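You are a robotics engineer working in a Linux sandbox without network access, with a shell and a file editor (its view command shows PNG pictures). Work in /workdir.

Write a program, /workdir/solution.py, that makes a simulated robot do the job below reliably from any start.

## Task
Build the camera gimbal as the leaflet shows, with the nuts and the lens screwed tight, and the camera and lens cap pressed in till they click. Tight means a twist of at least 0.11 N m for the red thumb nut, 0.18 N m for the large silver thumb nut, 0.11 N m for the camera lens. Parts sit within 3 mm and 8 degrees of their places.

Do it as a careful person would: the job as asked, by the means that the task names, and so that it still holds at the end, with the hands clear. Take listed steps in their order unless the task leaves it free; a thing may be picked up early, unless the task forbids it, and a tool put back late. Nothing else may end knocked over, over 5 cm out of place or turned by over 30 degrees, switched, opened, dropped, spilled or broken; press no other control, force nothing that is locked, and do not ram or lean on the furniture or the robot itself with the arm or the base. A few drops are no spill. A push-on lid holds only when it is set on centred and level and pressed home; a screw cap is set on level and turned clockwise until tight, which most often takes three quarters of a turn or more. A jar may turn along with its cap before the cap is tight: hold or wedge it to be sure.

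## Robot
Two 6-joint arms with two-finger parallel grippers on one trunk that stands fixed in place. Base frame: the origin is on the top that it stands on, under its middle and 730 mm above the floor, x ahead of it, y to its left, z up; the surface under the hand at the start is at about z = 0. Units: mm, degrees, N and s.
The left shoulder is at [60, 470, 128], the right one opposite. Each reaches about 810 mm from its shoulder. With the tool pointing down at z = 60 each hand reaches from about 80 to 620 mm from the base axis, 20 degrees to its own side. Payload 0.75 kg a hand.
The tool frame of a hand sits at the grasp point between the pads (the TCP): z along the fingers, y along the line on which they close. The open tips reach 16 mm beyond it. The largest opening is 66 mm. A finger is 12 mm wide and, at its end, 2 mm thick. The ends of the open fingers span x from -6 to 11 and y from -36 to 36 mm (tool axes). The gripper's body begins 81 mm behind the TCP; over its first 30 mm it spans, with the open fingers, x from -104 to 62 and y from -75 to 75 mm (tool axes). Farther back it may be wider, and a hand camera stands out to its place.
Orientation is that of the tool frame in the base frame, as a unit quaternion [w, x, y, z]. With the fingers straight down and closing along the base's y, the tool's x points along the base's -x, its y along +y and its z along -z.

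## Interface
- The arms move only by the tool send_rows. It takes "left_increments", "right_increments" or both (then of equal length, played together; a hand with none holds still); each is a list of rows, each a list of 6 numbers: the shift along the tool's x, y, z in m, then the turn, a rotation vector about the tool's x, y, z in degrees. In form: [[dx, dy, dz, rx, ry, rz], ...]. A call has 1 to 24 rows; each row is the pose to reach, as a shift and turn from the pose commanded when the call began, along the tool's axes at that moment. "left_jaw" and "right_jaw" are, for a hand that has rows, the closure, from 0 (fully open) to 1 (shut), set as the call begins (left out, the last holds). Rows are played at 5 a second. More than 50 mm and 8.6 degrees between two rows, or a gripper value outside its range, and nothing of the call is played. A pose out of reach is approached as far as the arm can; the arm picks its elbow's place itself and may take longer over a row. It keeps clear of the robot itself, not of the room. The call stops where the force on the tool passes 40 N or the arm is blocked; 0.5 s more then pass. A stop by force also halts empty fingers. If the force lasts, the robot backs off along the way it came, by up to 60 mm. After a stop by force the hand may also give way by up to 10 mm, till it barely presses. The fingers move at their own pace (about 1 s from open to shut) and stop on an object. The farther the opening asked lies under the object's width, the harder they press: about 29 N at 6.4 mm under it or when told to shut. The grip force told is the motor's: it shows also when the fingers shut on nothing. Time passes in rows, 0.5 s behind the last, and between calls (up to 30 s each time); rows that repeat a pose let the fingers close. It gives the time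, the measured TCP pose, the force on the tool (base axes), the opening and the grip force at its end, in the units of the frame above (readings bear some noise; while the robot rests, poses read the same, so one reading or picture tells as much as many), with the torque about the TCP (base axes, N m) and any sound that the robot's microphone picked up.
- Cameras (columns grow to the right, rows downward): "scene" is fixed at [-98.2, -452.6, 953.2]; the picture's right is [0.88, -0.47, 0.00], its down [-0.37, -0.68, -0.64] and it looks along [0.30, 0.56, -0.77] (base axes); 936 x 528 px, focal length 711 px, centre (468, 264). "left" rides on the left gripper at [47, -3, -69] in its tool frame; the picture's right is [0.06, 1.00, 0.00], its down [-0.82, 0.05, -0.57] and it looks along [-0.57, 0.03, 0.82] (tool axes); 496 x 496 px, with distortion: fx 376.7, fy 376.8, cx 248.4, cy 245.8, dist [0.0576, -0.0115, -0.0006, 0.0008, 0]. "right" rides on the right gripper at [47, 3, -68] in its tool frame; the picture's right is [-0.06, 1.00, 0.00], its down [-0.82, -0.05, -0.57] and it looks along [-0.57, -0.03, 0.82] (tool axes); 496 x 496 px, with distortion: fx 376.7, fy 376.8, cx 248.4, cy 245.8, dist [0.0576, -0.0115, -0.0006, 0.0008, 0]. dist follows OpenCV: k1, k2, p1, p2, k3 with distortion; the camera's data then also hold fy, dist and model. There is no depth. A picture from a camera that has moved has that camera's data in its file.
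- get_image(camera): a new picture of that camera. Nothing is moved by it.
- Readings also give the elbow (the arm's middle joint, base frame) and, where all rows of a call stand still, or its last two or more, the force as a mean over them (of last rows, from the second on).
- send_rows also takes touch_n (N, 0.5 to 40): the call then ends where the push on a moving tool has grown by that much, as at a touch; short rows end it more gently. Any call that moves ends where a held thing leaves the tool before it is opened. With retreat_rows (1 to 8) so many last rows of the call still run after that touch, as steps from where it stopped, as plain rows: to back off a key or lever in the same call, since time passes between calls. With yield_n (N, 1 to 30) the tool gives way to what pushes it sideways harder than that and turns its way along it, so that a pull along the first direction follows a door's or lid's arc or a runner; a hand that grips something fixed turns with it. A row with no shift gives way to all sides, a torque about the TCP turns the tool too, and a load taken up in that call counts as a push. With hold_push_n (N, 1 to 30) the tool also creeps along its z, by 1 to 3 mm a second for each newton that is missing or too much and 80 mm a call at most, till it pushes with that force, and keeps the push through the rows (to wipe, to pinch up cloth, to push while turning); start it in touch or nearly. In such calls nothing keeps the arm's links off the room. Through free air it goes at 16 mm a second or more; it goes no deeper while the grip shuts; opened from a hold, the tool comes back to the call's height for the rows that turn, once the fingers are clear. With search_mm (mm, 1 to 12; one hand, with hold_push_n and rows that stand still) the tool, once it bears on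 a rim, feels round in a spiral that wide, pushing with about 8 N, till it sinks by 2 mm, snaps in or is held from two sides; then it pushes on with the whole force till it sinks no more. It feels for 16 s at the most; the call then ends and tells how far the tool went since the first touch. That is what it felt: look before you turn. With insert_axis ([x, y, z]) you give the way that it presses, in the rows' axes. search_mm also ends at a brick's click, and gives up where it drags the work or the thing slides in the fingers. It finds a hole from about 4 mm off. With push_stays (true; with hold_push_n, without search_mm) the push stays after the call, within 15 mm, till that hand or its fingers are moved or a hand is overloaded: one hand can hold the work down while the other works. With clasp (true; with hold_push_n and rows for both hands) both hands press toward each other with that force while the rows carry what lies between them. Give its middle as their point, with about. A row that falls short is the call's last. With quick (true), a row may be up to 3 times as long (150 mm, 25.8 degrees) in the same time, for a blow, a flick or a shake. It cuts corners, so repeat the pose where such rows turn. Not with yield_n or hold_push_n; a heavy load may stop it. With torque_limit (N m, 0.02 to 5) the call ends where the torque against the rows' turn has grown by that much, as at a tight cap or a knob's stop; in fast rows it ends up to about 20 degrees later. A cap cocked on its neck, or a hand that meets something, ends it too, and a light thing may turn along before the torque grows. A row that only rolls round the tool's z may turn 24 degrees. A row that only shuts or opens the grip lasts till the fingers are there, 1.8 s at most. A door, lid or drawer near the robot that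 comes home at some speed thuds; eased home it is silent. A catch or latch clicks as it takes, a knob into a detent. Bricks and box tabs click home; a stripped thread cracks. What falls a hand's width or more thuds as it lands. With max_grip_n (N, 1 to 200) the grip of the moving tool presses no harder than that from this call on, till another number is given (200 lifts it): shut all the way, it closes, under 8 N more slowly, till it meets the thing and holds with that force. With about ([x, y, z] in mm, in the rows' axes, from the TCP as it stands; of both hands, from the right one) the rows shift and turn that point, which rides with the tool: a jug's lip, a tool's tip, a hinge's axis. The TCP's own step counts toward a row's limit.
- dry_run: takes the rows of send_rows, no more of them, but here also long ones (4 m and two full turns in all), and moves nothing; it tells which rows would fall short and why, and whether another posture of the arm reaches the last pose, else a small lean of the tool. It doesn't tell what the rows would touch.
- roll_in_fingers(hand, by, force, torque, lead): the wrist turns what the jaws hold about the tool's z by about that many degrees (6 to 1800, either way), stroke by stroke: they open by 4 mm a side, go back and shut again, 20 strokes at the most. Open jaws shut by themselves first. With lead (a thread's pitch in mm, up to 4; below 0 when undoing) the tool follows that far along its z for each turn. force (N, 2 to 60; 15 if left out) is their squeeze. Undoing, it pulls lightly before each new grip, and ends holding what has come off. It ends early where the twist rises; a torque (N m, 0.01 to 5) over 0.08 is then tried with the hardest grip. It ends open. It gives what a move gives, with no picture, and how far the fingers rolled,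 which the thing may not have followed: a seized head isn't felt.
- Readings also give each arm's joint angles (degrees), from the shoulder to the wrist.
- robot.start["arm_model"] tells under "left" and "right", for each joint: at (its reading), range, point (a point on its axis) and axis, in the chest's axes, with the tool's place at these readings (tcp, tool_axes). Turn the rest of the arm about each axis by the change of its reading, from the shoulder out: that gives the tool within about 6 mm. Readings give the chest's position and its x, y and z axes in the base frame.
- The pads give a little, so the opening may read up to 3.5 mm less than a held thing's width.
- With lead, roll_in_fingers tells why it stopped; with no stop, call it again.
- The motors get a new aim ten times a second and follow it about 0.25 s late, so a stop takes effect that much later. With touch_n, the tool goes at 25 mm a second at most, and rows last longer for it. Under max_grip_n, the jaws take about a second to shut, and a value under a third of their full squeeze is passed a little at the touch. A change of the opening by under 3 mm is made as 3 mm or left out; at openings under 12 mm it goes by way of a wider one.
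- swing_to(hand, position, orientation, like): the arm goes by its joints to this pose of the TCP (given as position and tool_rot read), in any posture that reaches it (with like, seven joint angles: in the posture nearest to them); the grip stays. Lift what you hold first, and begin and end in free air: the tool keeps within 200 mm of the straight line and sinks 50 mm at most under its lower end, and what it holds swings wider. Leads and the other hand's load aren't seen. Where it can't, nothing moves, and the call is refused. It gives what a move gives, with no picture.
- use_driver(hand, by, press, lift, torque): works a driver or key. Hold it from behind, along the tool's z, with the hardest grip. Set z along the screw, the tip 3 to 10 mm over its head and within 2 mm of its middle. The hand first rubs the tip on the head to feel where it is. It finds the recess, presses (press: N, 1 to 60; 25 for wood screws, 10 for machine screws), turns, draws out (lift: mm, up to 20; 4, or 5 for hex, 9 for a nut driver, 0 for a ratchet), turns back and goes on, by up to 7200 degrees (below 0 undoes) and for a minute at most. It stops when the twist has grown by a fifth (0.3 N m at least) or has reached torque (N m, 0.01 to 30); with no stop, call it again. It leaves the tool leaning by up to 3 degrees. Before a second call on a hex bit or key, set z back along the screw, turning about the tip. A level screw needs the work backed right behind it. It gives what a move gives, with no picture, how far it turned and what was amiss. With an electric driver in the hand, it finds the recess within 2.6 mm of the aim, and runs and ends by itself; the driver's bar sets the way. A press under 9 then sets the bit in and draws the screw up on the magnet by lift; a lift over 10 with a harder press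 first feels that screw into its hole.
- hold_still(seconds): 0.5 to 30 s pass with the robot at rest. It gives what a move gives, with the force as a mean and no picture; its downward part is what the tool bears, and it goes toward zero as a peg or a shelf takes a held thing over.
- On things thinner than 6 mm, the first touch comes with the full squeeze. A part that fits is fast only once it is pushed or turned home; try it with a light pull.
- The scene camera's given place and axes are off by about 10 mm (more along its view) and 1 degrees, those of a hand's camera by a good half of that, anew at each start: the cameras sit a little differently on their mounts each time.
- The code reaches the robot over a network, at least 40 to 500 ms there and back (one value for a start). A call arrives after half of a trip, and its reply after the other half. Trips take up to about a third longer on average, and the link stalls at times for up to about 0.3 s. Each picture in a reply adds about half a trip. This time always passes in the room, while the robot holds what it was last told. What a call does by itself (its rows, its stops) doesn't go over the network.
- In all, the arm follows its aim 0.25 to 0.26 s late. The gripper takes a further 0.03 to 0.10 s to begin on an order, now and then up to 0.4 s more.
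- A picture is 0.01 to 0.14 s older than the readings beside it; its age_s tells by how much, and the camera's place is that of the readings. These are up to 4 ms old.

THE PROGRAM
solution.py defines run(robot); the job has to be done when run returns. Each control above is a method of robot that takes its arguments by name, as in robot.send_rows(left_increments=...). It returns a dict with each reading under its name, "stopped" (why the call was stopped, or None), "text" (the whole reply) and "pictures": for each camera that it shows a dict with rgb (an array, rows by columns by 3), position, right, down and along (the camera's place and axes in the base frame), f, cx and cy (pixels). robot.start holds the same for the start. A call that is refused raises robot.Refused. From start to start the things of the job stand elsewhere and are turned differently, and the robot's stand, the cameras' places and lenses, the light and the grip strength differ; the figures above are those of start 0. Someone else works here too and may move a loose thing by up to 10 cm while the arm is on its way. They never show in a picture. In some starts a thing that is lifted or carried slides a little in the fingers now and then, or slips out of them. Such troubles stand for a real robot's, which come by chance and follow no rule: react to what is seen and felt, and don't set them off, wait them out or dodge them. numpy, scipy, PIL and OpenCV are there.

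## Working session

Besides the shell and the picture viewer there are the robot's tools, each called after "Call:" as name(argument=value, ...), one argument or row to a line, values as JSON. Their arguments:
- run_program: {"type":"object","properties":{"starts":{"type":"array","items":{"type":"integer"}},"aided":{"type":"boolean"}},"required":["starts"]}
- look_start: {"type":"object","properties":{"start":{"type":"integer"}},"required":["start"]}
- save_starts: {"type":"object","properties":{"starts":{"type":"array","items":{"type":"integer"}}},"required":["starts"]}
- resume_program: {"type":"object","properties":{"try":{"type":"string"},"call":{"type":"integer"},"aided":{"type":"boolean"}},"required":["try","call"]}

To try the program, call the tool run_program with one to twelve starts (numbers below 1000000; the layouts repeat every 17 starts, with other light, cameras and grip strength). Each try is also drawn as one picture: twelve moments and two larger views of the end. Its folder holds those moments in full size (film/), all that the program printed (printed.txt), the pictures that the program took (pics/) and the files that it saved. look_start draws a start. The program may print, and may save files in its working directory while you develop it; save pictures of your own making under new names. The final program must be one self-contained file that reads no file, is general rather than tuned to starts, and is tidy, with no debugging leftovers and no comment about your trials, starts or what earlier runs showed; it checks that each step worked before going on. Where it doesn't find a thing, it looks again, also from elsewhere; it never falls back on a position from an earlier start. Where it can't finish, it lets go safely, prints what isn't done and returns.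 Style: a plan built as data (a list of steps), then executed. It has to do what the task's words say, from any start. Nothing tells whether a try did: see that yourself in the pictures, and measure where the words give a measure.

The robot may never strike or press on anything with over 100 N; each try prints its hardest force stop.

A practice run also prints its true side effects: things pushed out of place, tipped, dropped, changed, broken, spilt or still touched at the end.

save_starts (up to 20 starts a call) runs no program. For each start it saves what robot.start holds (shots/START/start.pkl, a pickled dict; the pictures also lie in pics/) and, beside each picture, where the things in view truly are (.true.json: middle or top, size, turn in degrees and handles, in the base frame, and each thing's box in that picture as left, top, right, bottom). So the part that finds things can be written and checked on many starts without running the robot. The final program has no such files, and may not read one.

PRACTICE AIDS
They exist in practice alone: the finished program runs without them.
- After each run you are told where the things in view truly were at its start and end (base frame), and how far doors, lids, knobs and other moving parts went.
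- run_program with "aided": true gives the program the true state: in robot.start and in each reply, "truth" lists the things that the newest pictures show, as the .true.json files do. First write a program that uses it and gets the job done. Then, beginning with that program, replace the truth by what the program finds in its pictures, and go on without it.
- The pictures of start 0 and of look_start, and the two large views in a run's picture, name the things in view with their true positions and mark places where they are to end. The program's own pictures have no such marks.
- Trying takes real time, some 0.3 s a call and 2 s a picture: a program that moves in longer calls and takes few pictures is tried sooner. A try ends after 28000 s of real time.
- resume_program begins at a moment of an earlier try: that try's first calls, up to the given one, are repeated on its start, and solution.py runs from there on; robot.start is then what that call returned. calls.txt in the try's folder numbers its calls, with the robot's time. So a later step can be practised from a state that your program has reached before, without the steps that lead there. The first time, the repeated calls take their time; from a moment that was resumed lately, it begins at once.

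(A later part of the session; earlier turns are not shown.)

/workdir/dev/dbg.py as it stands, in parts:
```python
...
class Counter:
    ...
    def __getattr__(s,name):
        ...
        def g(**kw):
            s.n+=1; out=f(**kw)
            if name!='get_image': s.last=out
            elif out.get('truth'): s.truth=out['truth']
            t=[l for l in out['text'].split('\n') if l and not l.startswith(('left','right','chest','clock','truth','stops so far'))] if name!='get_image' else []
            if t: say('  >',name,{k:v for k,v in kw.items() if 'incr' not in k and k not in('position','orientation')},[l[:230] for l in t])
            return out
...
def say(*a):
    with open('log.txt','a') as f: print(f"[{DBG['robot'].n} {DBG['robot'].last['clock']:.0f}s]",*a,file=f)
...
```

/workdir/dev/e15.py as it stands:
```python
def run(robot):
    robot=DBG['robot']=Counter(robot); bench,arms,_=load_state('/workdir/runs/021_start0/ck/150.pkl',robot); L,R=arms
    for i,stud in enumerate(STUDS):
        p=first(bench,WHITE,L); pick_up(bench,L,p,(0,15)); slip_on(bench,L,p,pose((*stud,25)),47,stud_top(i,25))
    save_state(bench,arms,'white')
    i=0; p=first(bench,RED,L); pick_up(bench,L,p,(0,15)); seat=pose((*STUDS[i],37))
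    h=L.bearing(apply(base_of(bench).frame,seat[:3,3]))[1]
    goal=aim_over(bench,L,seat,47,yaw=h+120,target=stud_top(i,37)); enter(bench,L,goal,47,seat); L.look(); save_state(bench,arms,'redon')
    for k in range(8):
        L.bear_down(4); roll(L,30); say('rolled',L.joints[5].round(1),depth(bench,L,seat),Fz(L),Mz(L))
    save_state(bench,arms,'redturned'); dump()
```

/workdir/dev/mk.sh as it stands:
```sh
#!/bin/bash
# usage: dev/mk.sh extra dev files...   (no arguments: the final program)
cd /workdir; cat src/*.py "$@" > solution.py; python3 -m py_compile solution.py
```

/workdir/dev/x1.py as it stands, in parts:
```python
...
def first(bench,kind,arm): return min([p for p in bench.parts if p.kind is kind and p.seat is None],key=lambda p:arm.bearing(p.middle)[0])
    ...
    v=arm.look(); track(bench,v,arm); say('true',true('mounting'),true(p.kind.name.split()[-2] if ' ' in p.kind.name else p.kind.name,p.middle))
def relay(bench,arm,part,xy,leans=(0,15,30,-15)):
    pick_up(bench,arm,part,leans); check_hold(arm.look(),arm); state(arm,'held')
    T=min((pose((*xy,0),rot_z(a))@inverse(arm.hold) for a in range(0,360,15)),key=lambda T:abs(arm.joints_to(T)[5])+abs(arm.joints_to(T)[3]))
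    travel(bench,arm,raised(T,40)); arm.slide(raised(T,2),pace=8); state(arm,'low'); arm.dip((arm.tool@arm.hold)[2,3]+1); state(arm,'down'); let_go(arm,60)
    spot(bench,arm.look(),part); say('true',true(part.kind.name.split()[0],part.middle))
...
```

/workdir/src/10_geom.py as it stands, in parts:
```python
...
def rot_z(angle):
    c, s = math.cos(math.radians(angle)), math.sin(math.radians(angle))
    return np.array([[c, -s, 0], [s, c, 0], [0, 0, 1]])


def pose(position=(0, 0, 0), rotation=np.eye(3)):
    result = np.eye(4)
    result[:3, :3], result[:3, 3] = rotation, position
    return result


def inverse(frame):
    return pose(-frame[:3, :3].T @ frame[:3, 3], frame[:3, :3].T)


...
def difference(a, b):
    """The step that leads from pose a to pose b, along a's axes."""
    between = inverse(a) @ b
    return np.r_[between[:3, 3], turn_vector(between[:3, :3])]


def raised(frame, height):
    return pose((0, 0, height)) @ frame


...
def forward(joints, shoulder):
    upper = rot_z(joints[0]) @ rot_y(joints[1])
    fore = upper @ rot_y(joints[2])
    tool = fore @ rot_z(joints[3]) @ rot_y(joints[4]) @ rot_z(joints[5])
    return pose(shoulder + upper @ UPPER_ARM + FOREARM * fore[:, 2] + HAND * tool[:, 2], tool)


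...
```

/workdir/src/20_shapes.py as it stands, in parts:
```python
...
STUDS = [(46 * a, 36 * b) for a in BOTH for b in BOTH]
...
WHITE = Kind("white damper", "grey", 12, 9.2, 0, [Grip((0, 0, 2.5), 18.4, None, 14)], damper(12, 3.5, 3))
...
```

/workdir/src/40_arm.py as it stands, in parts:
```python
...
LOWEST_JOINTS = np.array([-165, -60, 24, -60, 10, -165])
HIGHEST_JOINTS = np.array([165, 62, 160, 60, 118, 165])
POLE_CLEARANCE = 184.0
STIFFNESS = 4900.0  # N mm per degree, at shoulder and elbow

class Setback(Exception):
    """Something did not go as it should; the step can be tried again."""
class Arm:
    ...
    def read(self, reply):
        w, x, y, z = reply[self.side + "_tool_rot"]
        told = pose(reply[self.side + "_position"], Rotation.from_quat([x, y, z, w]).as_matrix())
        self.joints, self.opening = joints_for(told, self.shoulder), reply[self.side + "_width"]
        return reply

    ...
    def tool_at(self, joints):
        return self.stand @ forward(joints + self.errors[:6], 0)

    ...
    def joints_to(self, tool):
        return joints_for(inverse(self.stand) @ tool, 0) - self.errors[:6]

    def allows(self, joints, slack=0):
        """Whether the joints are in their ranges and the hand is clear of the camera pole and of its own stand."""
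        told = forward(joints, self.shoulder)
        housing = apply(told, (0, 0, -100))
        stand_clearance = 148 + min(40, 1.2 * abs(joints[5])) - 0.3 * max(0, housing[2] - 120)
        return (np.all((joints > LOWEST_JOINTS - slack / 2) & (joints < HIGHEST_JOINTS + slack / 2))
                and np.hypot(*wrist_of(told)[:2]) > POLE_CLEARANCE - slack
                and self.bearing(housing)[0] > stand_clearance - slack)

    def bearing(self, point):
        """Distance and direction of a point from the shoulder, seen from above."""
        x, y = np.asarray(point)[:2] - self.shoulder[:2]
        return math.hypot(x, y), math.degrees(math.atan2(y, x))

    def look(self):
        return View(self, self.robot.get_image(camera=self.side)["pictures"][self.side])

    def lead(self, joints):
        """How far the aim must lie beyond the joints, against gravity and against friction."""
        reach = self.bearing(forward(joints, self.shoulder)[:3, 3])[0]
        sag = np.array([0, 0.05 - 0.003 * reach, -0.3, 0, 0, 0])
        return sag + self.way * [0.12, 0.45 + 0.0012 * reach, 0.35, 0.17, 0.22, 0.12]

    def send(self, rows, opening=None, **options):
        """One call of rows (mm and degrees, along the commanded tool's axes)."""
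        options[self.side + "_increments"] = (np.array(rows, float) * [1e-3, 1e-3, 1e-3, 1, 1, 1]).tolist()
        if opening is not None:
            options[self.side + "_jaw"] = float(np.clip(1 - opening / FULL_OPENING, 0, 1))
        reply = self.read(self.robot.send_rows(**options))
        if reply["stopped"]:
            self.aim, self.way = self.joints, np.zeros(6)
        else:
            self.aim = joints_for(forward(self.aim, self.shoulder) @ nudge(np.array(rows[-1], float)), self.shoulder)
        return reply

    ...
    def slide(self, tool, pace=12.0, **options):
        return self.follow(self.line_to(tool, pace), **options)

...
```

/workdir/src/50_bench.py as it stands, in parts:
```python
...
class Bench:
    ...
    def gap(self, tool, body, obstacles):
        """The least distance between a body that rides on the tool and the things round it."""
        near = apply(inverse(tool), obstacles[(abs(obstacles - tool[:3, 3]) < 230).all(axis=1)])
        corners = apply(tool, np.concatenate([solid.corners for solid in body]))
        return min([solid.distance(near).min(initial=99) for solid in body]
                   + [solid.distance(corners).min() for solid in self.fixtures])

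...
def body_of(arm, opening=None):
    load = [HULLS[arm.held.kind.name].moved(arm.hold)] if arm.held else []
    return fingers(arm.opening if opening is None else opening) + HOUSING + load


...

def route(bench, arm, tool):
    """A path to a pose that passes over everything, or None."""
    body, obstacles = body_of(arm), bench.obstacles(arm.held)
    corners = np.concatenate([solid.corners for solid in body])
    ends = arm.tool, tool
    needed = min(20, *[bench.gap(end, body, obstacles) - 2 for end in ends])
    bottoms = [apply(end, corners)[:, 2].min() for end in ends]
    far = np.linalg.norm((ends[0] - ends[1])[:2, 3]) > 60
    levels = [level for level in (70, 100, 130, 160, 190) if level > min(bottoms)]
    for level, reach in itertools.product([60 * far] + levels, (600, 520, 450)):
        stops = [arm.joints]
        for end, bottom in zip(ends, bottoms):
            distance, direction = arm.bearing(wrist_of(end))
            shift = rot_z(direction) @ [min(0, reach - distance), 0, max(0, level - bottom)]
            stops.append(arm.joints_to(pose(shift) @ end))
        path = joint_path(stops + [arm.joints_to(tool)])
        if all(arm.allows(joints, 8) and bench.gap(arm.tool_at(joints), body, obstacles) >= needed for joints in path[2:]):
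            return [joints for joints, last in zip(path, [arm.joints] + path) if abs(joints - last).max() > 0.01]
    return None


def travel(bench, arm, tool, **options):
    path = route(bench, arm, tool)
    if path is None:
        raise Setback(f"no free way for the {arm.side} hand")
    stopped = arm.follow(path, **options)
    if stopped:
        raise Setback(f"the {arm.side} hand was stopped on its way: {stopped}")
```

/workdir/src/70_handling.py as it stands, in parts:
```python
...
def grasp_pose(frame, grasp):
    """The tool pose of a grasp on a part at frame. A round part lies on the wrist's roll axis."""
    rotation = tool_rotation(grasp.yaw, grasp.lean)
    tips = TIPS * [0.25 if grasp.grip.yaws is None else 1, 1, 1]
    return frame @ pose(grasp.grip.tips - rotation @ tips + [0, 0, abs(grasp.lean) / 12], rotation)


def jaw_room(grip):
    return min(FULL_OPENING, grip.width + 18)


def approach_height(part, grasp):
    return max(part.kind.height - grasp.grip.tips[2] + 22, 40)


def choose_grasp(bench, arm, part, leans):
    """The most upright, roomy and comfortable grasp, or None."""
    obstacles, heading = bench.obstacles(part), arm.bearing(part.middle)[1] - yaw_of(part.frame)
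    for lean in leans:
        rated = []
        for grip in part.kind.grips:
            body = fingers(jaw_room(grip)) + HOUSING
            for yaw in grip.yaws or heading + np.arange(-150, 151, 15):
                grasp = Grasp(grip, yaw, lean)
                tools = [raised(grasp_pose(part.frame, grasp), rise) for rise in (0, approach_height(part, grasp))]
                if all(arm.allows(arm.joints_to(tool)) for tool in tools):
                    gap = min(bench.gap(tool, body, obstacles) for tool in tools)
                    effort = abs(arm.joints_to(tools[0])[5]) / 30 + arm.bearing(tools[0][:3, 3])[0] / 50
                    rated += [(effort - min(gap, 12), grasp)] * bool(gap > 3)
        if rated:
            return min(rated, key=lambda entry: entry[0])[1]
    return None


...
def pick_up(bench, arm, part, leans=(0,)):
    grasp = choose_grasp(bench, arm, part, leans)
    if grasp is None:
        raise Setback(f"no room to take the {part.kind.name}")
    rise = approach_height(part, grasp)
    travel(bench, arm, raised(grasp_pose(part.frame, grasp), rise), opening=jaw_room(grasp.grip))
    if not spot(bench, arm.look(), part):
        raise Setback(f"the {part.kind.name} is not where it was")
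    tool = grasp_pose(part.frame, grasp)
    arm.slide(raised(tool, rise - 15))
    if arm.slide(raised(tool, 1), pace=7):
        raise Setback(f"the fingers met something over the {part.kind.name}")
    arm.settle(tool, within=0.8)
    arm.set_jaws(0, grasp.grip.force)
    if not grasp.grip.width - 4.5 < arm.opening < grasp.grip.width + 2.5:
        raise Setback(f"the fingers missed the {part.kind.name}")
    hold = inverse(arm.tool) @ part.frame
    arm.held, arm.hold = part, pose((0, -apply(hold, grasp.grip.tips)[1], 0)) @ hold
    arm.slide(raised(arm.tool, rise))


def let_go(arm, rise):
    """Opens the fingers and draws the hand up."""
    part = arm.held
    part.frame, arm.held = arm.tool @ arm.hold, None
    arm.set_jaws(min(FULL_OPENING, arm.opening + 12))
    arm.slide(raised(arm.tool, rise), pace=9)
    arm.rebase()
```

```bash
cd /workdir; python3 - <<'EOF'
s=open('src/40_arm.py').read()
s=s.replace("POLE_CLEARANCE = 184.0\n","FARTHEST_INWARD = 73.5\n")
a=s.index("    def allows("); b=s.index("    def bearing(")
s=s[:a]+'''    def allows(self, joints, slack=0):
        """Whether the joints are well within their ranges and the hand is not folded against its own stand."""
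        return (np.all((joints > LOWEST_JOINTS - slack) & (joints < HIGHEST_JOINTS + slack))
                and -self.sign * joints[0] < FARTHEST_INWARD + slack / 2
                and self.bearing(forward(joints, self.shoulder)[:3, 3])[0] > 120 + min(60, 0.9 * abs(joints[5])) - slack)

    def can_follow(self, path):
        """Asks the robot whether it could take its joints along a path."""
        origin = forward(self.aim, self.shoulder)
        rows = [difference(origin, forward(joints + self.lead(joints), self.shoulder)) * ROW_UNITS
                for joints in path[::-(len(path) // 24 + 1)][::-1]]
        try:
            return "fall short" not in self.robot.dry_run(**{self.side + "_increments": np.array(rows).tolist()})["text"]
        except self.robot.Refused:
            return False

'''+s[b:]
s=s.replace("(np.array(rows, float) * [1e-3, 1e-3, 1e-3, 1, 1, 1]).tolist()","(np.array(rows, float) * ROW_UNITS).tolist()").replace("STIFFNESS =","ROW_UNITS = np.array([1e-3, 1e-3, 1e-3, 1, 1, 1])\nSTIFFNESS =")
open('src/40_arm.py','w').write(s)
s=open('src/50_bench.py').read()
s=s.replace('''def route(bench, arm, tool):
    """A path to a pose that passes over everything, or None."""
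    body, obstacles = body_of(arm), bench.obstacles(arm.held)''','''def route(bench, arm, tool, then=()):
    """A path to a pose that passes over everything, or None. The arm must be able to go on to further poses."""
    body, obstacles = body_of(arm), bench.obstacles(arm.held)''')
s=s.replace("[min(0, reach - distance), 0, max(0, level - bottom)]","[np.clip(distance, 215, reach) - distance, 0, max(0, level - bottom)]")
s=s.replace('''        if all(arm.allows(joints, 8) and bench.gap(arm.tool_at(joints), body, obstacles) >= needed for joints in path[2:]):
            return [joints for joints, last in zip(path, [arm.joints] + path) if abs(joints - last).max() > 0.01]''','''        if (all(arm.allows(joints, 4) and bench.gap(arm.tool_at(joints), body, obstacles) >= needed for joints in path[2:])
                and arm.can_follow(path + [arm.joints_to(further) for further in then])):
            return [joints for joints, last in zip(path, [arm.joints] + path) if abs(joints - last).max() > 0.01]''')
open('src/50_bench.py','w').write(s)
s=open('src/70_handling.py').read()
s=s.replace("def choose_grasp(bench, arm, part, leans):\n    \"\"\"The most upright, roomy and comfortable grasp, or None.\"\"\"","def backed(tool, distance):\n    return tool @ pose((0, 0, -distance))\n\n\ndef grasps(bench, arm, part, leans):\n    \"\"\"The possible grasps: upright, roomy and comfortable ones first.\"\"\"")
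s=s.replace("tools = [raised(grasp_pose(part.frame, grasp), rise)","tools = [backed(grasp_pose(part.frame, grasp), rise)")
s=s.replace('''        if rated:
            return min(rated, key=lambda entry: entry[0])[1]
    return None''','''        yield from [grasp for _, grasp in sorted(rated, key=lambda entry: entry[0])[:5]]''')
s=s.replace('''    grasp = choose_grasp(bench, arm, part, leans)
    if grasp is None:
        raise Setback(f"no room to take the {part.kind.name}")
    rise = approach_height(part, grasp)
    travel(bench, arm, raised(grasp_pose(part.frame, grasp), rise), opening=jaw_room(grasp.grip))
''','''    for grasp in grasps(bench, arm, part, leans):
        tool, rise = grasp_pose(part.frame, grasp), approach_height(part, grasp)
        if route(bench, arm, backed(tool, rise), [tool]):
            break
    else:
        raise Setback(f"no room to take the {part.kind.name}")
    travel(bench, arm, backed(tool, rise), opening=jaw_room(grasp.grip))
''')
s=s.replace("arm.slide(raised(tool, rise - 15))","arm.slide(backed(tool, rise - 15))").replace("arm.slide(raised(tool, 1), pace=7)","arm.slide(backed(tool, 1), pace=7)").replace("    arm.slide(raised(arm.tool, rise))\n","    arm.slide(backed(arm.tool, rise))\n").replace("arm.slide(raised(arm.tool, rise), pace=9)","arm.slide(backed(arm.tool, rise), pace=9)")
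open('src/70_handling.py','w').write(s)
s=open('dev/dbg.py').read()
s=s.replace("if name!='get_image': s.last=out","if name=='dry_run':\n                if 'fall short' in out['text']: say('  dry',out['text'][:200])\n                return out\n            if name!='get_image': s.last=out")
open('dev/dbg.py','w').write(s)
s=open('dev/x1.py').read()
s=s.replace("def relay(bench,arm,part,xy,leans=(0,15,30,-15)):","def relay(bench,arm,part,xy,leans=(0,-15,15,-25,30,45)):").replace("min((pose((*xy,0),rot_z(a))@inverse(arm.hold) for a in range(0,360,15)),key=lambda T:abs(arm.joints_to(T)[5])+abs(arm.joints_to(T)[3]))","min((pose((*xy,0),rot_z(a))@inverse(arm.hold) for a in range(0,360,15)),key=lambda T:abs(arm.joints_to(T)[5])+abs(arm.joints_to(T)[3]))")
open('dev/x1.py','w').write(s)
s=open('dev/e15.py').read()
s=s.replace("    for i,stud in enumerate(STUDS):","    relay(bench,L,first(bench,WHITE,L),(400,480))\n    for i,stud in enumerate(STUDS):")
open('dev/e15.py','w').write(s)
EOF
dev/mk.sh dev/dbg.py dev/x1.py dev/e15.py
```

```text
(no output)
```

Call:
resume_program(
  try="021_start0",
  call=150,
)

```text
start 0: the program ran to its end; ended at 531 s after 157 calls; force stops 0; side effects: gb nut0 is still touched; picture: runs/027_start0/film.png
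truly, at the start (base frame, mm): gimbal mounting plate middle [267.0, 248.0, 24.0], turned 96.0 degrees; tall blue damper middle [299.0, 5.0, 8.0], turned 125.0 degrees; short white damper middle [357.0, 322.0, 6.0], turned 93.0 degrees; tall blue damper middle [224.0, -6.0, 8.0], turned -95.0 degrees; short white damper middle [136.0, 360.0, 6.0], turned -109.0 degrees; tall blue damper middle [351.0, -31.0, 8.0], turned 71.0 degrees; short white damper middle [375.0, 134.0, 6.0], turned 172.0 degrees; tall blue damper middle [431.0, 83.0, 8.0], turned 125.0 degrees; short white damper middle [343.0, 415.0, 6.0], turned 126.0 degrees; floating plate middle [462.0, 280.0, 20.0], turned -90.0 degrees; pan motor middle [479.0, 11.0, 10.0], turned -144.0 degrees; gimbal yoke middle [360.0, -121.0, 33.0], turned 138.0 degrees; red thumb nut middle [300.0, 379.0, 6.0], turned 64.0 degrees; red thumb nut middle [400.0, 28.0, 6.0], turned -59.0 degrees; red thumb nut middle [405.0, -35.0, 6.0], turned 101.0 degrees; red thumb nut middle [468.0, 411.0, 6.0], turned -3.0 degrees
truly, at the end (base frame, mm): gimbal mounting plate middle [226.0, 195.0, 24.0], turned 75.0 degrees; short white damper middle [273.0, 230.0, 32.0], turned 72.0 degrees; short white damper middle [180.0, 160.0, 32.0], turned -116.0 degrees; tall blue damper middle [249.0, 142.0, 14.0], turned 86.0 degrees; short white damper middle [249.0, 141.0, 32.0], turned 156.0 degrees; tall blue damper middle [180.0, 160.0, 14.0], turned 107.0 degrees; short white damper middle [203.0, 248.0, 32.0], turned 81.0 degrees; floating plate middle [226.0, 195.0, 42.0], turned -105.0 degrees; pan motor middle [479.0, 11.0, 10.0], turned -144.0 degrees; gimbal yoke middle [360.0, -121.0, 33.0], turned 138.0 degrees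; red thumb nut middle [203.0, 249.0, 48.0], turned -96.0 degrees; red thumb nut middle [400.0, 28.0, 6.0], turned -59.0 degrees; red thumb nut middle [405.0, -35.0, 6.0], turned 101.0 degrees; red thumb nut middle [468.0, 411.0, 6.0], turned -3.0 degrees; large silver thumb nut middle [63.0, -73.0, 7.0], turned -72.0 degrees; survey camera middle [462.0, -90.0, 22.0], turned -94.0 degrees
```

```bash
cd /workdir; grep -vE 'settle|fit spot|true' runs/027_start0/log.txt | cut -c1-130
```

```text
[160 284s]   fit check_hold q 0.62 n 82 at [142.18 352.07  39.47] moved [-0.08 -0.02  0.01] [ 0. -0. -0.]
[160 284s] held tcp [145.21 347.81  58.68] tilt 14.9 q6 2 w 16.8 g 13.2 F [0.4, 0.4, -3.1] M [-0.06, -0.06, -0.04] part [142.18 35
[163 292s] low tcp [405.63 481.65  21.02] tilt 14.9 q6 -4 w 16.8 g 13.2 F [0.5, 0.4, 1.9] M [0.01, 0.07, -0.03] part [400.5  480.7
[164 293s] down tcp [404.83 481.65  19.02] tilt 15.1 q6 -4 w 16.8 g 12.9 F [-3.2, -0.4, 3.4] M [0.0, -0.07, -0.01] part [399.62 48
[180 316s]   fit check_hold q 0.65 n 79 at [204.09 245.52  72.25] moved [-0.15  0.07 -0.  ] [ 0. -0.  0.]
[180 316s]   fit track q 0.61 n 451 at [227.61 191.35  -0.  ] moved [-0.11 -0.2  -0.  ] [-0.   -0.    0.03]
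[180 316s]   fit local q 0.52 n 34 at [227.74 192.14  -0.  ] moved [ 0.13  0.79 -0.  ] [-0. -0. -0.]
[185 326s] dip [-0.79 -0.51 48.92] -> [ 0.05  0.04 44.93] F 1.9
[186 328s] dip 0 [ 0.07  0.16 43.44] F 1.7
[187 329s] slid [-0.65 -0.37 25.98] 5.6
[188 331s] home [-0.64 -0.37 25.98] 7.14
[192 336s]   fit track q 0.62 n 490 at [228.3  190.92  -0.  ] moved [ 0.56 -1.21 -0.  ] [ 0.   -0.   -0.39]
[204 352s]   fit check_hold q 0.67 n 80 at [274.01 227.42  70.66] moved [ 0.13 -0.03 -0.  ] [0. 0. 0.]
[204 352s]   fit track q 0.55 n 258 at [227.31 191.82   0.  ] moved [-0.99  0.89  0.  ] [-0.   -0.    0.05]
[204 352s]   fit local q 0.45 n 33 at [227.42 192.33   0.  ] moved [0.1  0.51 0.  ] [0. 0. 0.]
[208 360s] dip [-0.34 -0.56 49.5 ] -> [ 0.06  0.15 46.21] F 1.1
[209 362s] dip 0 [-0.01  0.03 45.91] F 3.8
[211 370s] dip 1 [ 0.96 -0.5  41.94] F 2.4
[212 371s] slid [-0.55 -0.94 26.37] 2.5
[213 373s] home [-0.28 -0.95 25.58] 6.45
[217 379s]   fit track q 0.58 n 315 at [228.09 192.     0.  ] moved [ 0.67 -0.33  0.  ] [-0.   -0.    0.11]
[229 399s]   fit check_hold q 0.71 n 80 at [180.66 158.29  71.7 ] moved [-0.19  0.22 -0.  ] [-0. -0. -0.]
[229 399s]   fit track q 0.59 n 276 at [228.67 191.67   0.  ] moved [ 0.58 -0.32  0.  ] [-0.   -0.    0.52]
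[229 399s]   fit local q 0.52 n 34 at [228.55 192.6   -0.  ] moved [-0.12  0.93 -0.  ] [-0. -0. -0.]
[234 409s] dip [-0.1  -0.69 49.08] -> [ 0.07 -0.39 45.98] F 3.6
[235 411s] dip 0 [ 0.06 -0.13 44.97] F 2.4
[237 418s] dip 1 [-0.69 -0.32 41.17] F 1.6
[238 420s] slid [-0.8  -0.29 27.02] 2.9
[239 422s] home [-1.07 -0.05 25.62] 5.0
[243 426s]   fit track q 0.62 n 331 at [228.02 191.69   0.  ] moved [-0.53 -0.91  0.  ] [-0.   -0.    0.84]
[257 446s]   fit check_hold q 0.74 n 80 at [252.02 138.49  72.11] moved [ 0.16 -0.06 -0.  ] [ 0.  0. -0.]
[257 446s]   fit track q 0.71 n 141 at [227.94 192.01   0.  ] moved [-0.08  0.32  0.  ] [-0.    0.   -0.15]
[257 446s]   fit local q 0.49 n 34 at [228.23 192.81  -0.  ] moved [ 0.29  0.81 -0.  ] [-0. -0.  0.]
[263 457s] dip [-0.14  0.14 49.19] -> [ 0.22  0.69 47.08] F 2.1
[264 459s] dip 0 [ 0.34  0.83 46.78] F 2.7
[266 466s] dip 1 [ 0.74  0.96 41.38] F 0.4
[267 468s] slid [-0.44  0.36 27.57] 2.9
[268 470s] home [-0.01  1.16 25.95] 4.01
[272 475s]   fit track q 0.71 n 191 at [227.09 192.88   0.  ] moved [-1.14  0.06  0.  ] [-0.    0.   -0.07]
[272 475s] CHECKPOINT white
[284 494s]   fit check_hold q 0.66 n 65 at [204.02 245.99  74.26] moved [-0.07  0.22 -0.  ] [-0.  0. -0.]
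[284 494s]   fit track q 0.60 n 375 at [227.28 193.28  -0.  ] moved [ 0.18  0.4  -0.  ] [-0.   -0.    0.03]
[284 494s]   fit local q 0.43 n 17 at [227.37 193.25  -0.  ] moved [ 0.09 -0.03 -0.  ] [ 0.  0. -0.]
[289 503s] dip [-0.07 -0.33 49.32] -> [ 0.75  0.31 45.8 ] F 2.4
[290 505s] dip 0 [ 0.7   1.03 43.29] F 1.2
[291 505s] CHECKPOINT redon
[293 509s] rolled -88.7 [ 1.42  1.39 42.2 ] 2.1 0.01
[295 512s] rolled -59.1 [ 1.55  1.4  42.  ] 5.6 0.03
[297 515s] rolled -29.7 [ 1.56  1.34 41.9 ] 5.1 0.04
[299 518s] rolled -0.1 [ 1.57  1.22 41.79] 4.5 0.05
[301 522s] rolled 29.6 [ 1.68  0.92 41.78] 4.0 0.08
[303 525s] rolled 59.1 [ 1.54  0.85 41.58] 8.6 0.04
[305 528s] rolled 89.0 [ 1.4   0.7  41.26] 8.6 0.03
[307 531s] rolled 119.0 [ 1.28  0.69 41.14] 9.0 0.02
[307 531s] CHECKPOINT redturned
```

```bash
cd /workdir; ls; ls src dev; wc -l src/*.py dev/x1.py dev/dbg.py; cat dev/mk.sh
```

```text
__pycache__
dev
pics
runs
shots
solution.py
src
start0
view
dev:
ba0.pkl
ba10.pkl
ba6.pkl
base.py
cal0.pkl
cal4.pkl
dbg.py
e1.py
e10.py
e11.py
e12.py
e13.py
e14.py
e15.py
e16.py
e2.py
e3.py
e4.py
e5.py
e6.py
e7.py
e8.py
e9.py
lag.pkl
lib0.py
mk.sh
mont.py
obs0.pkl
obs1.pkl
obs2.pkl
obs3.pkl
obs4.pkl
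obs5.pkl
obs6.pkl
obs7.pkl
obs8.pkl
plot.py
rec.py
rec2.py
replay.py
show.py
t1.py
t10.py
t11.py
t12.py
t13.py
t14.py
t15.py
t16.py
t17.py
t18.py
t19.py
t2.py
t20.py
t21.py
t22.py
t3.py
t4.py
t4g.py
t5.py
t6.py
t7.py
t8.py
t9.py
views0.pkl
vis0.py
x0.py
x1.py
xarm.py

src:
00_head.py
10_geom.py
20_shapes.py
30_vision.py
40_arm.py
50_bench.py
60_survey.py
70_handling.py
   15 src/00_head.py
  106 src/10_geom.py
  155 src/20_shapes.py
  211 src/30_vision.py
  201 src/40_arm.py
   84 src/50_bench.py
  146 src/60_survey.py
   96 src/70_handling.py
   79 dev/x1.py
   65 dev/dbg.py
 1158 total
#!/bin/bash
# usage: dev/mk.sh extra dev files...   (no arguments: the final program)
cd /workdir; cat src/*.py "$@" > solution.py; python3 -m py_compile solution.py
```

```bash
cd /workdir; cat src/00_head.py src/10_geom.py src/20_shapes.py
```

```text
"""Builds the camera gimbal of the leaflet."""

import copy
import itertools
import math
from collections import namedtuple
from functools import cached_property

import cv2
import numpy as np
from scipy.ndimage import gaussian_filter1d
from scipy.optimize import least_squares
from scipy.spatial import ConvexHull
from scipy.spatial.transform import Rotation

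# ---------------------------------------------------------------- geometry
# Millimetres and degrees throughout; a pose is a 4x4 matrix.

def turn(vector):
    """Rotation matrix of a rotation vector."""
    return cv2.Rodrigues(np.radians(np.asarray(vector, float)))[0]


def turn_vector(rotation):
    return Rotation.from_matrix(rotation).as_rotvec(degrees=True)


def rot_y(angle):
    c, s = math.cos(math.radians(angle)), math.sin(math.radians(angle))
    return np.array([[c, 0, s], [0, 1, 0], [-s, 0, c]])


def rot_z(angle):
    c, s = math.cos(math.radians(angle)), math.sin(math.radians(angle))
    return np.array([[c, -s, 0], [s, c, 0], [0, 0, 1]])


def pose(position=(0, 0, 0), rotation=np.eye(3)):
    result = np.eye(4)
    result[:3, :3], result[:3, 3] = rotation, position
    return result


def inverse(frame):
    return pose(-frame[:3, :3].T @ frame[:3, 3], frame[:3, :3].T)


def apply(frame, points):
    return np.asarray(points, float) @ frame[:3, :3].T + frame[:3, 3]


def nudge(step):
    """Pose of a shift followed by a rotation vector."""
    return pose(step[:3], turn(step[3:]))


def difference(a, b):
    """The step that leads from pose a to pose b, along a's axes."""
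    between = inverse(a) @ b
    return np.r_[between[:3, 3], turn_vector(between[:3, :3])]


def raised(frame, height):
    return pose((0, 0, height)) @ frame


def yaw_of(frame):
    return math.degrees(math.atan2(frame[1, 0], frame[0, 0]))


def tilt_of(frame):
    return math.degrees(math.acos(min(1.0, abs(frame[2, 2]))))


def wrap(angle, period=360.0):
    return (angle + period / 2) % period - period / 2


def nearest_rotation(matrix):
    u, _, v = np.linalg.svd(matrix)
    return u @ v


def tool_rotation(yaw, lean=0.0):
    """Fingers down, the hand camera looking toward yaw; lean swings the tips that way too."""
    return rot_z(yaw) @ rot_y(180 - lean)


# ---------------------------------------------------------------- kinematics

UPPER_ARM = np.array([60.0, 0.0, 300.0])
FOREARM = 300.0
HAND = 199.8


def forward(joints, shoulder):
    upper = rot_z(joints[0]) @ rot_y(joints[1])
    fore = upper @ rot_y(joints[2])
    tool = fore @ rot_z(joints[3]) @ rot_y(joints[4]) @ rot_z(joints[5])
    return pose(shoulder + upper @ UPPER_ARM + FOREARM * fore[:, 2] + HAND * tool[:, 2], tool)


def wrist_of(tool):
    return tool[:3, 3] - HAND * tool[:3, 2]


def joints_for(tool, shoulder):
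    """Elbow-up joint angles of a tool pose; a stretched arm where it is out of reach."""
    wrist = wrist_of(tool) - shoulder
    span, upper = np.linalg.norm(wrist), np.linalg.norm(UPPER_ARM)
    crank = math.atan2(UPPER_ARM[0], UPPER_ARM[2])
    at_shoulder = math.acos(min(1.0, (upper**2 + span**2 - FOREARM**2) / (2 * upper * span)))
    at_elbow = math.acos(max(-1.0, (upper**2 + FOREARM**2 - span**2) / (2 * upper * FOREARM)))
    arm = np.degrees([math.atan2(wrist[1], wrist[0]),
                      math.atan2(math.hypot(*wrist[:2]), wrist[2]) - at_shoulder - crank,
                      math.pi - at_elbow + crank])
    rest = (rot_z(arm[0]) @ rot_y(arm[1] + arm[2])).T @ tool[:3, :3]
    return np.r_[arm, np.degrees([math.atan2(rest[1, 2], rest[0, 2]), math.acos(min(1.0, rest[2, 2])),
                                  math.atan2(rest[2, 1], -rest[2, 0])])]




# ---------------------------------------------------------------- shapes

BOTH = (1, -1)


class Solid:
    """A convex body: its corners, its face planes and samples along its edges."""

    def __init__(self, corners, spacing=2.0):
        hull = ConvexHull(corners)
        self.corners = corners[hull.vertices]
        self.planes = np.unique(hull.equations.round(6), axis=0)
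        face, k = np.nonzero(hull.neighbors > np.arange(len(hull.neighbors))[:, None])
        sides = np.stack([hull.equations[face], hull.equations[hull.neighbors[face, k]]], axis=1)
        bend = (sides[:, 0, :3] * sides[:, 1, :3]).sum(axis=1)
        start = corners[hull.simplices[face, (k + 1) % 3]]
        along = corners[hull.simplices[face, (k + 2) % 3]] - start
        length = np.linalg.norm(along, axis=1)
        counts = np.maximum(1, np.round(length / spacing)).astype(int) * ((bend < 0.9999) & (length > 0.3))
        edge = np.repeat(np.arange(len(counts)), counts)
        share = np.concatenate([(np.arange(n) + 0.5) / n for n in counts if n])
        self.samples = start[edge] + share[:, None] * along[edge]
        self.tangents = along[edge] / length[edge, None]
        self.sides, self.sharp = sides[edge], bend[edge] < 0.6

    def moved(self, frame):
        other, back = copy.copy(self), inverse(frame)
        other.corners, other.samples = apply(frame, self.corners), apply(frame, self.samples)
        other.tangents = self.tangents @ frame[:3, :3].T
        other.planes, other.sides = self.planes @ back, self.sides @ back
        return other

    def outline(self, eye):
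        """Which edge samples lie on the silhouette or on a crease that faces the eye."""
        front = self.sides[..., :3] @ eye + self.sides[..., 3] > 0
        return (front[:, 0] != front[:, 1]) | (front[:, 0] & self.sharp)

    def distance(self, points):
        """How far points lie outside, at least."""
        return (points @ self.planes[:, :3].T + self.planes[:, 3]).max(axis=1)

    def hides(self, points, eye, margin):
        near = points @ self.planes[:, :3].T + self.planes[:, 3] - margin
        far = self.planes[:, :3] @ eye + self.planes[:, 3] - margin
        with np.errstate(divide="ignore", invalid="ignore"):
            crossing = near / (near - far)
        enters = np.where(far < near, crossing, 0).max(axis=1).clip(0, None)
        return enters < np.where(far > near, crossing, 1).min(axis=1).clip(None, 1)


def moved(solids, frame):
    return [solid.moved(frame) for solid in solids]


def corners_of(x, y, z):
    return np.array(list(itertools.product(x, y, z)), float)


def box(x, y, z):
    return Solid(corners_of(x, y, z))


def plate(x, y, z):
    """A box so thin that its creases can't be told from its silhouette."""
    solid = box(x, y, z)
    solid.sharp[:] = False
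    return solid


def lathe(profile, at=(0, 0), facets=32):
    """A round body from its (radius, height) profile."""
    angles = np.arange(facets) * 2 * np.pi / facets
    return Solid(np.array([(at[0] + radius * math.cos(a), at[1] + radius * math.sin(a), z)
                           for radius, z in profile for a in angles]))


def disc(radius, z, at=(0, 0)):
    """A hole or a glass, as it shows in a top face."""
    return lathe([(radius, z), (radius, z + 0.02)], at, 20)


def ring(radius, height, bore):
    return [lathe([(radius, 0), (radius, height)]), disc(bore, height)]


def damper(height, belt, bore):
    return [lathe([(7.55, 0), (9.2, belt), (9.2, height - belt), (7.55, height)]), disc(bore, height)]


# Where the fingertips take a part: their middle, the width between them and the hand's
# yaws (None: any), all in the part's frame, and the squeeze in N.
Grip = namedtuple("Grip", "tips width yaws force")
# period: the turn about z after which the part looks the same (0: round).
Kind = namedtuple("Kind", "name colour height radius period grips solids")

STUDS = [(46 * a, 36 * b) for a in BOTH for b in BOTH]
STUD_TOP = 47
DIAGONAL = math.degrees(math.atan2(36, 46))

BASE = Kind("mounting plate", "grey", STUD_TOP, 80, 180,
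            [Grip((x, y, 20), 5, [DIAGONAL * np.sign(x * y) + 90 * s for s in BOTH], 29) for x, y in STUDS],
            [plate((-62, 62), (-50, 50), (0, 6))]
            + [lathe([(2.5, 6), (2.5, STUD_TOP - 1), (1.7, STUD_TOP)], at, 12) for at in STUDS])
BLUE = Kind("blue damper", "blue", 16, 9.2, 0, [Grip((0, 0, 3), 18.4, None, 14)], damper(16, 5, 3.2))
WHITE = Kind("white damper", "grey", 12, 9.2, 0, [Grip((0, 0, 2.5), 18.4, None, 14)], damper(12, 3.5, 3))
FLOAT = Kind("floating plate", "grey", 40, 73, 180, [Grip((0, 0, 12), 15, [0, 90, 180, 270], 29)],
             [plate((-56, 56), (-46, 46), (0, 3)), lathe([(7.5, 3), (7.5, 23)]), box((-5, 5), (-5, 5), (23, 29)),
              lathe([(4, 29), (4, 39), (3, 40)], facets=16)] + [disc(3.1, 3, at) for at in STUDS])
RED = Kind("red thumb nut", "red", 12, 10, 0, [Grip((0, 0, 3), 20, None, 29)], ring(10, 12, 2.8))
MOTOR = Kind("pan motor", "yellow", 20, 21, 0, [Grip((0, 0, 6), 42, None, 29)], ring(21, 20, 7.8))
YOKE = Kind("yoke", "blue", 66, 50, 180, [Grip((43 * a, 0, 34), 10, [90, 270], 29) for a in BOTH],
            [box((-48, 48), (-14, 14), (0, 6)), box((-5.3, 5.3), (-5.3, 5.3), (6, 6.02))]
            + [box((38 * a, 48 * a), (-14, 14), (6, 50)) for a in BOTH]
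            + [box((38 * a, 48 * a), (8.5 * b, 14 * b), (50, 66)) for a in BOTH for b in BOTH])
SILVER = Kind("silver thumb nut", "grey", 13, 13, 0, [Grip((0, 0, 4), 26, None, 29)], ring(13, 13, 4.3))
CAMERA = Kind("camera", "grey", 44, 49, 180, [Grip((0, 0, 18), 44, [0, 180], 29)],
              [Solid(np.r_[corners_of((-28, 28), (-20.5, 20.5), (1.5, 36.5)),
                           corners_of((-26.5, 26.5), (-22, 22), (1.5, 36.5)),
                           corners_of((-26.5, 26.5), (-20.5, 20.5), (0, 38))]),
               lathe([(12, 38), (12, 42.8), (10.8, 44)]), disc(9.3, 44)]
              + [box((28 * a, 48 * a), (-8, 8), (20, 36)) for a in BOTH])
LENS = Kind("lens", "grey", 30, 18, 0, [Grip((0, 0, 11), 36, None, 29)], ring(18, 30, 14.7))
CAP = Kind("lens cap", "yellow", 10, 21.4, 0, [Grip((0, 0, 2.5), 42.8, None, 25)], [lathe([(21.4, 0), (21.4, 10)])])
KIT = [(BASE, 1), (BLUE, 4), (FLOAT, 1), (WHITE, 4), (RED, 4), (MOTOR, 1), (YOKE, 1), (SILVER, 1),
       (CAMERA, 1), (LENS, 1), (CAP, 1)]

# The hand, in the tool frame.
TIPS = np.array([3.1, 0.0, 16.1])
FULL_OPENING = 66.0
FINGER = np.array([[-1.8, 0, 16.1], [8.1, 0, 16.1], [8.1, 1.7, 16.1], [-1.8, 1.7, 16.1],
                   [-33.4, 8.7, -70], [25, 8.7, -70], [25, 40, -70], [-33.4, 40, -70]])
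FINGERS = [Solid(FINGER * [1, side, 1]) for side in BOTH]
FINGER_EDGES = np.array([[[-18.7, 4.65, -30], [-1.8, 0, 16.1]], [[-1.8, 0, 16.1], [8.1, 0, 16.1]],
                         [[8.1, 1.7, 16.1], [14.2, 15.6, -15]]])
HOUSING = [box((-104, 62), (-75, 75), (-200, -81)), box((28, 75), (-26, 26), (-110, -55))]


def fingers(opening):
    return [finger.moved(pose((0, side * opening / 2, 0))) for finger, side in zip(FINGERS, BOTH)]


class Part:
    """One part of the kit and where it is; a fitted part also has its seat on the mounting plate."""

    def __init__(self, kind, frame):
        self.kind, self.frame, self.seat = kind, frame, None

    @property
    def middle(self):
        return apply(self.frame, (0, 0, self.kind.height / 2))

    def solids(self):
        return moved(self.kind.solids, self.frame)
```

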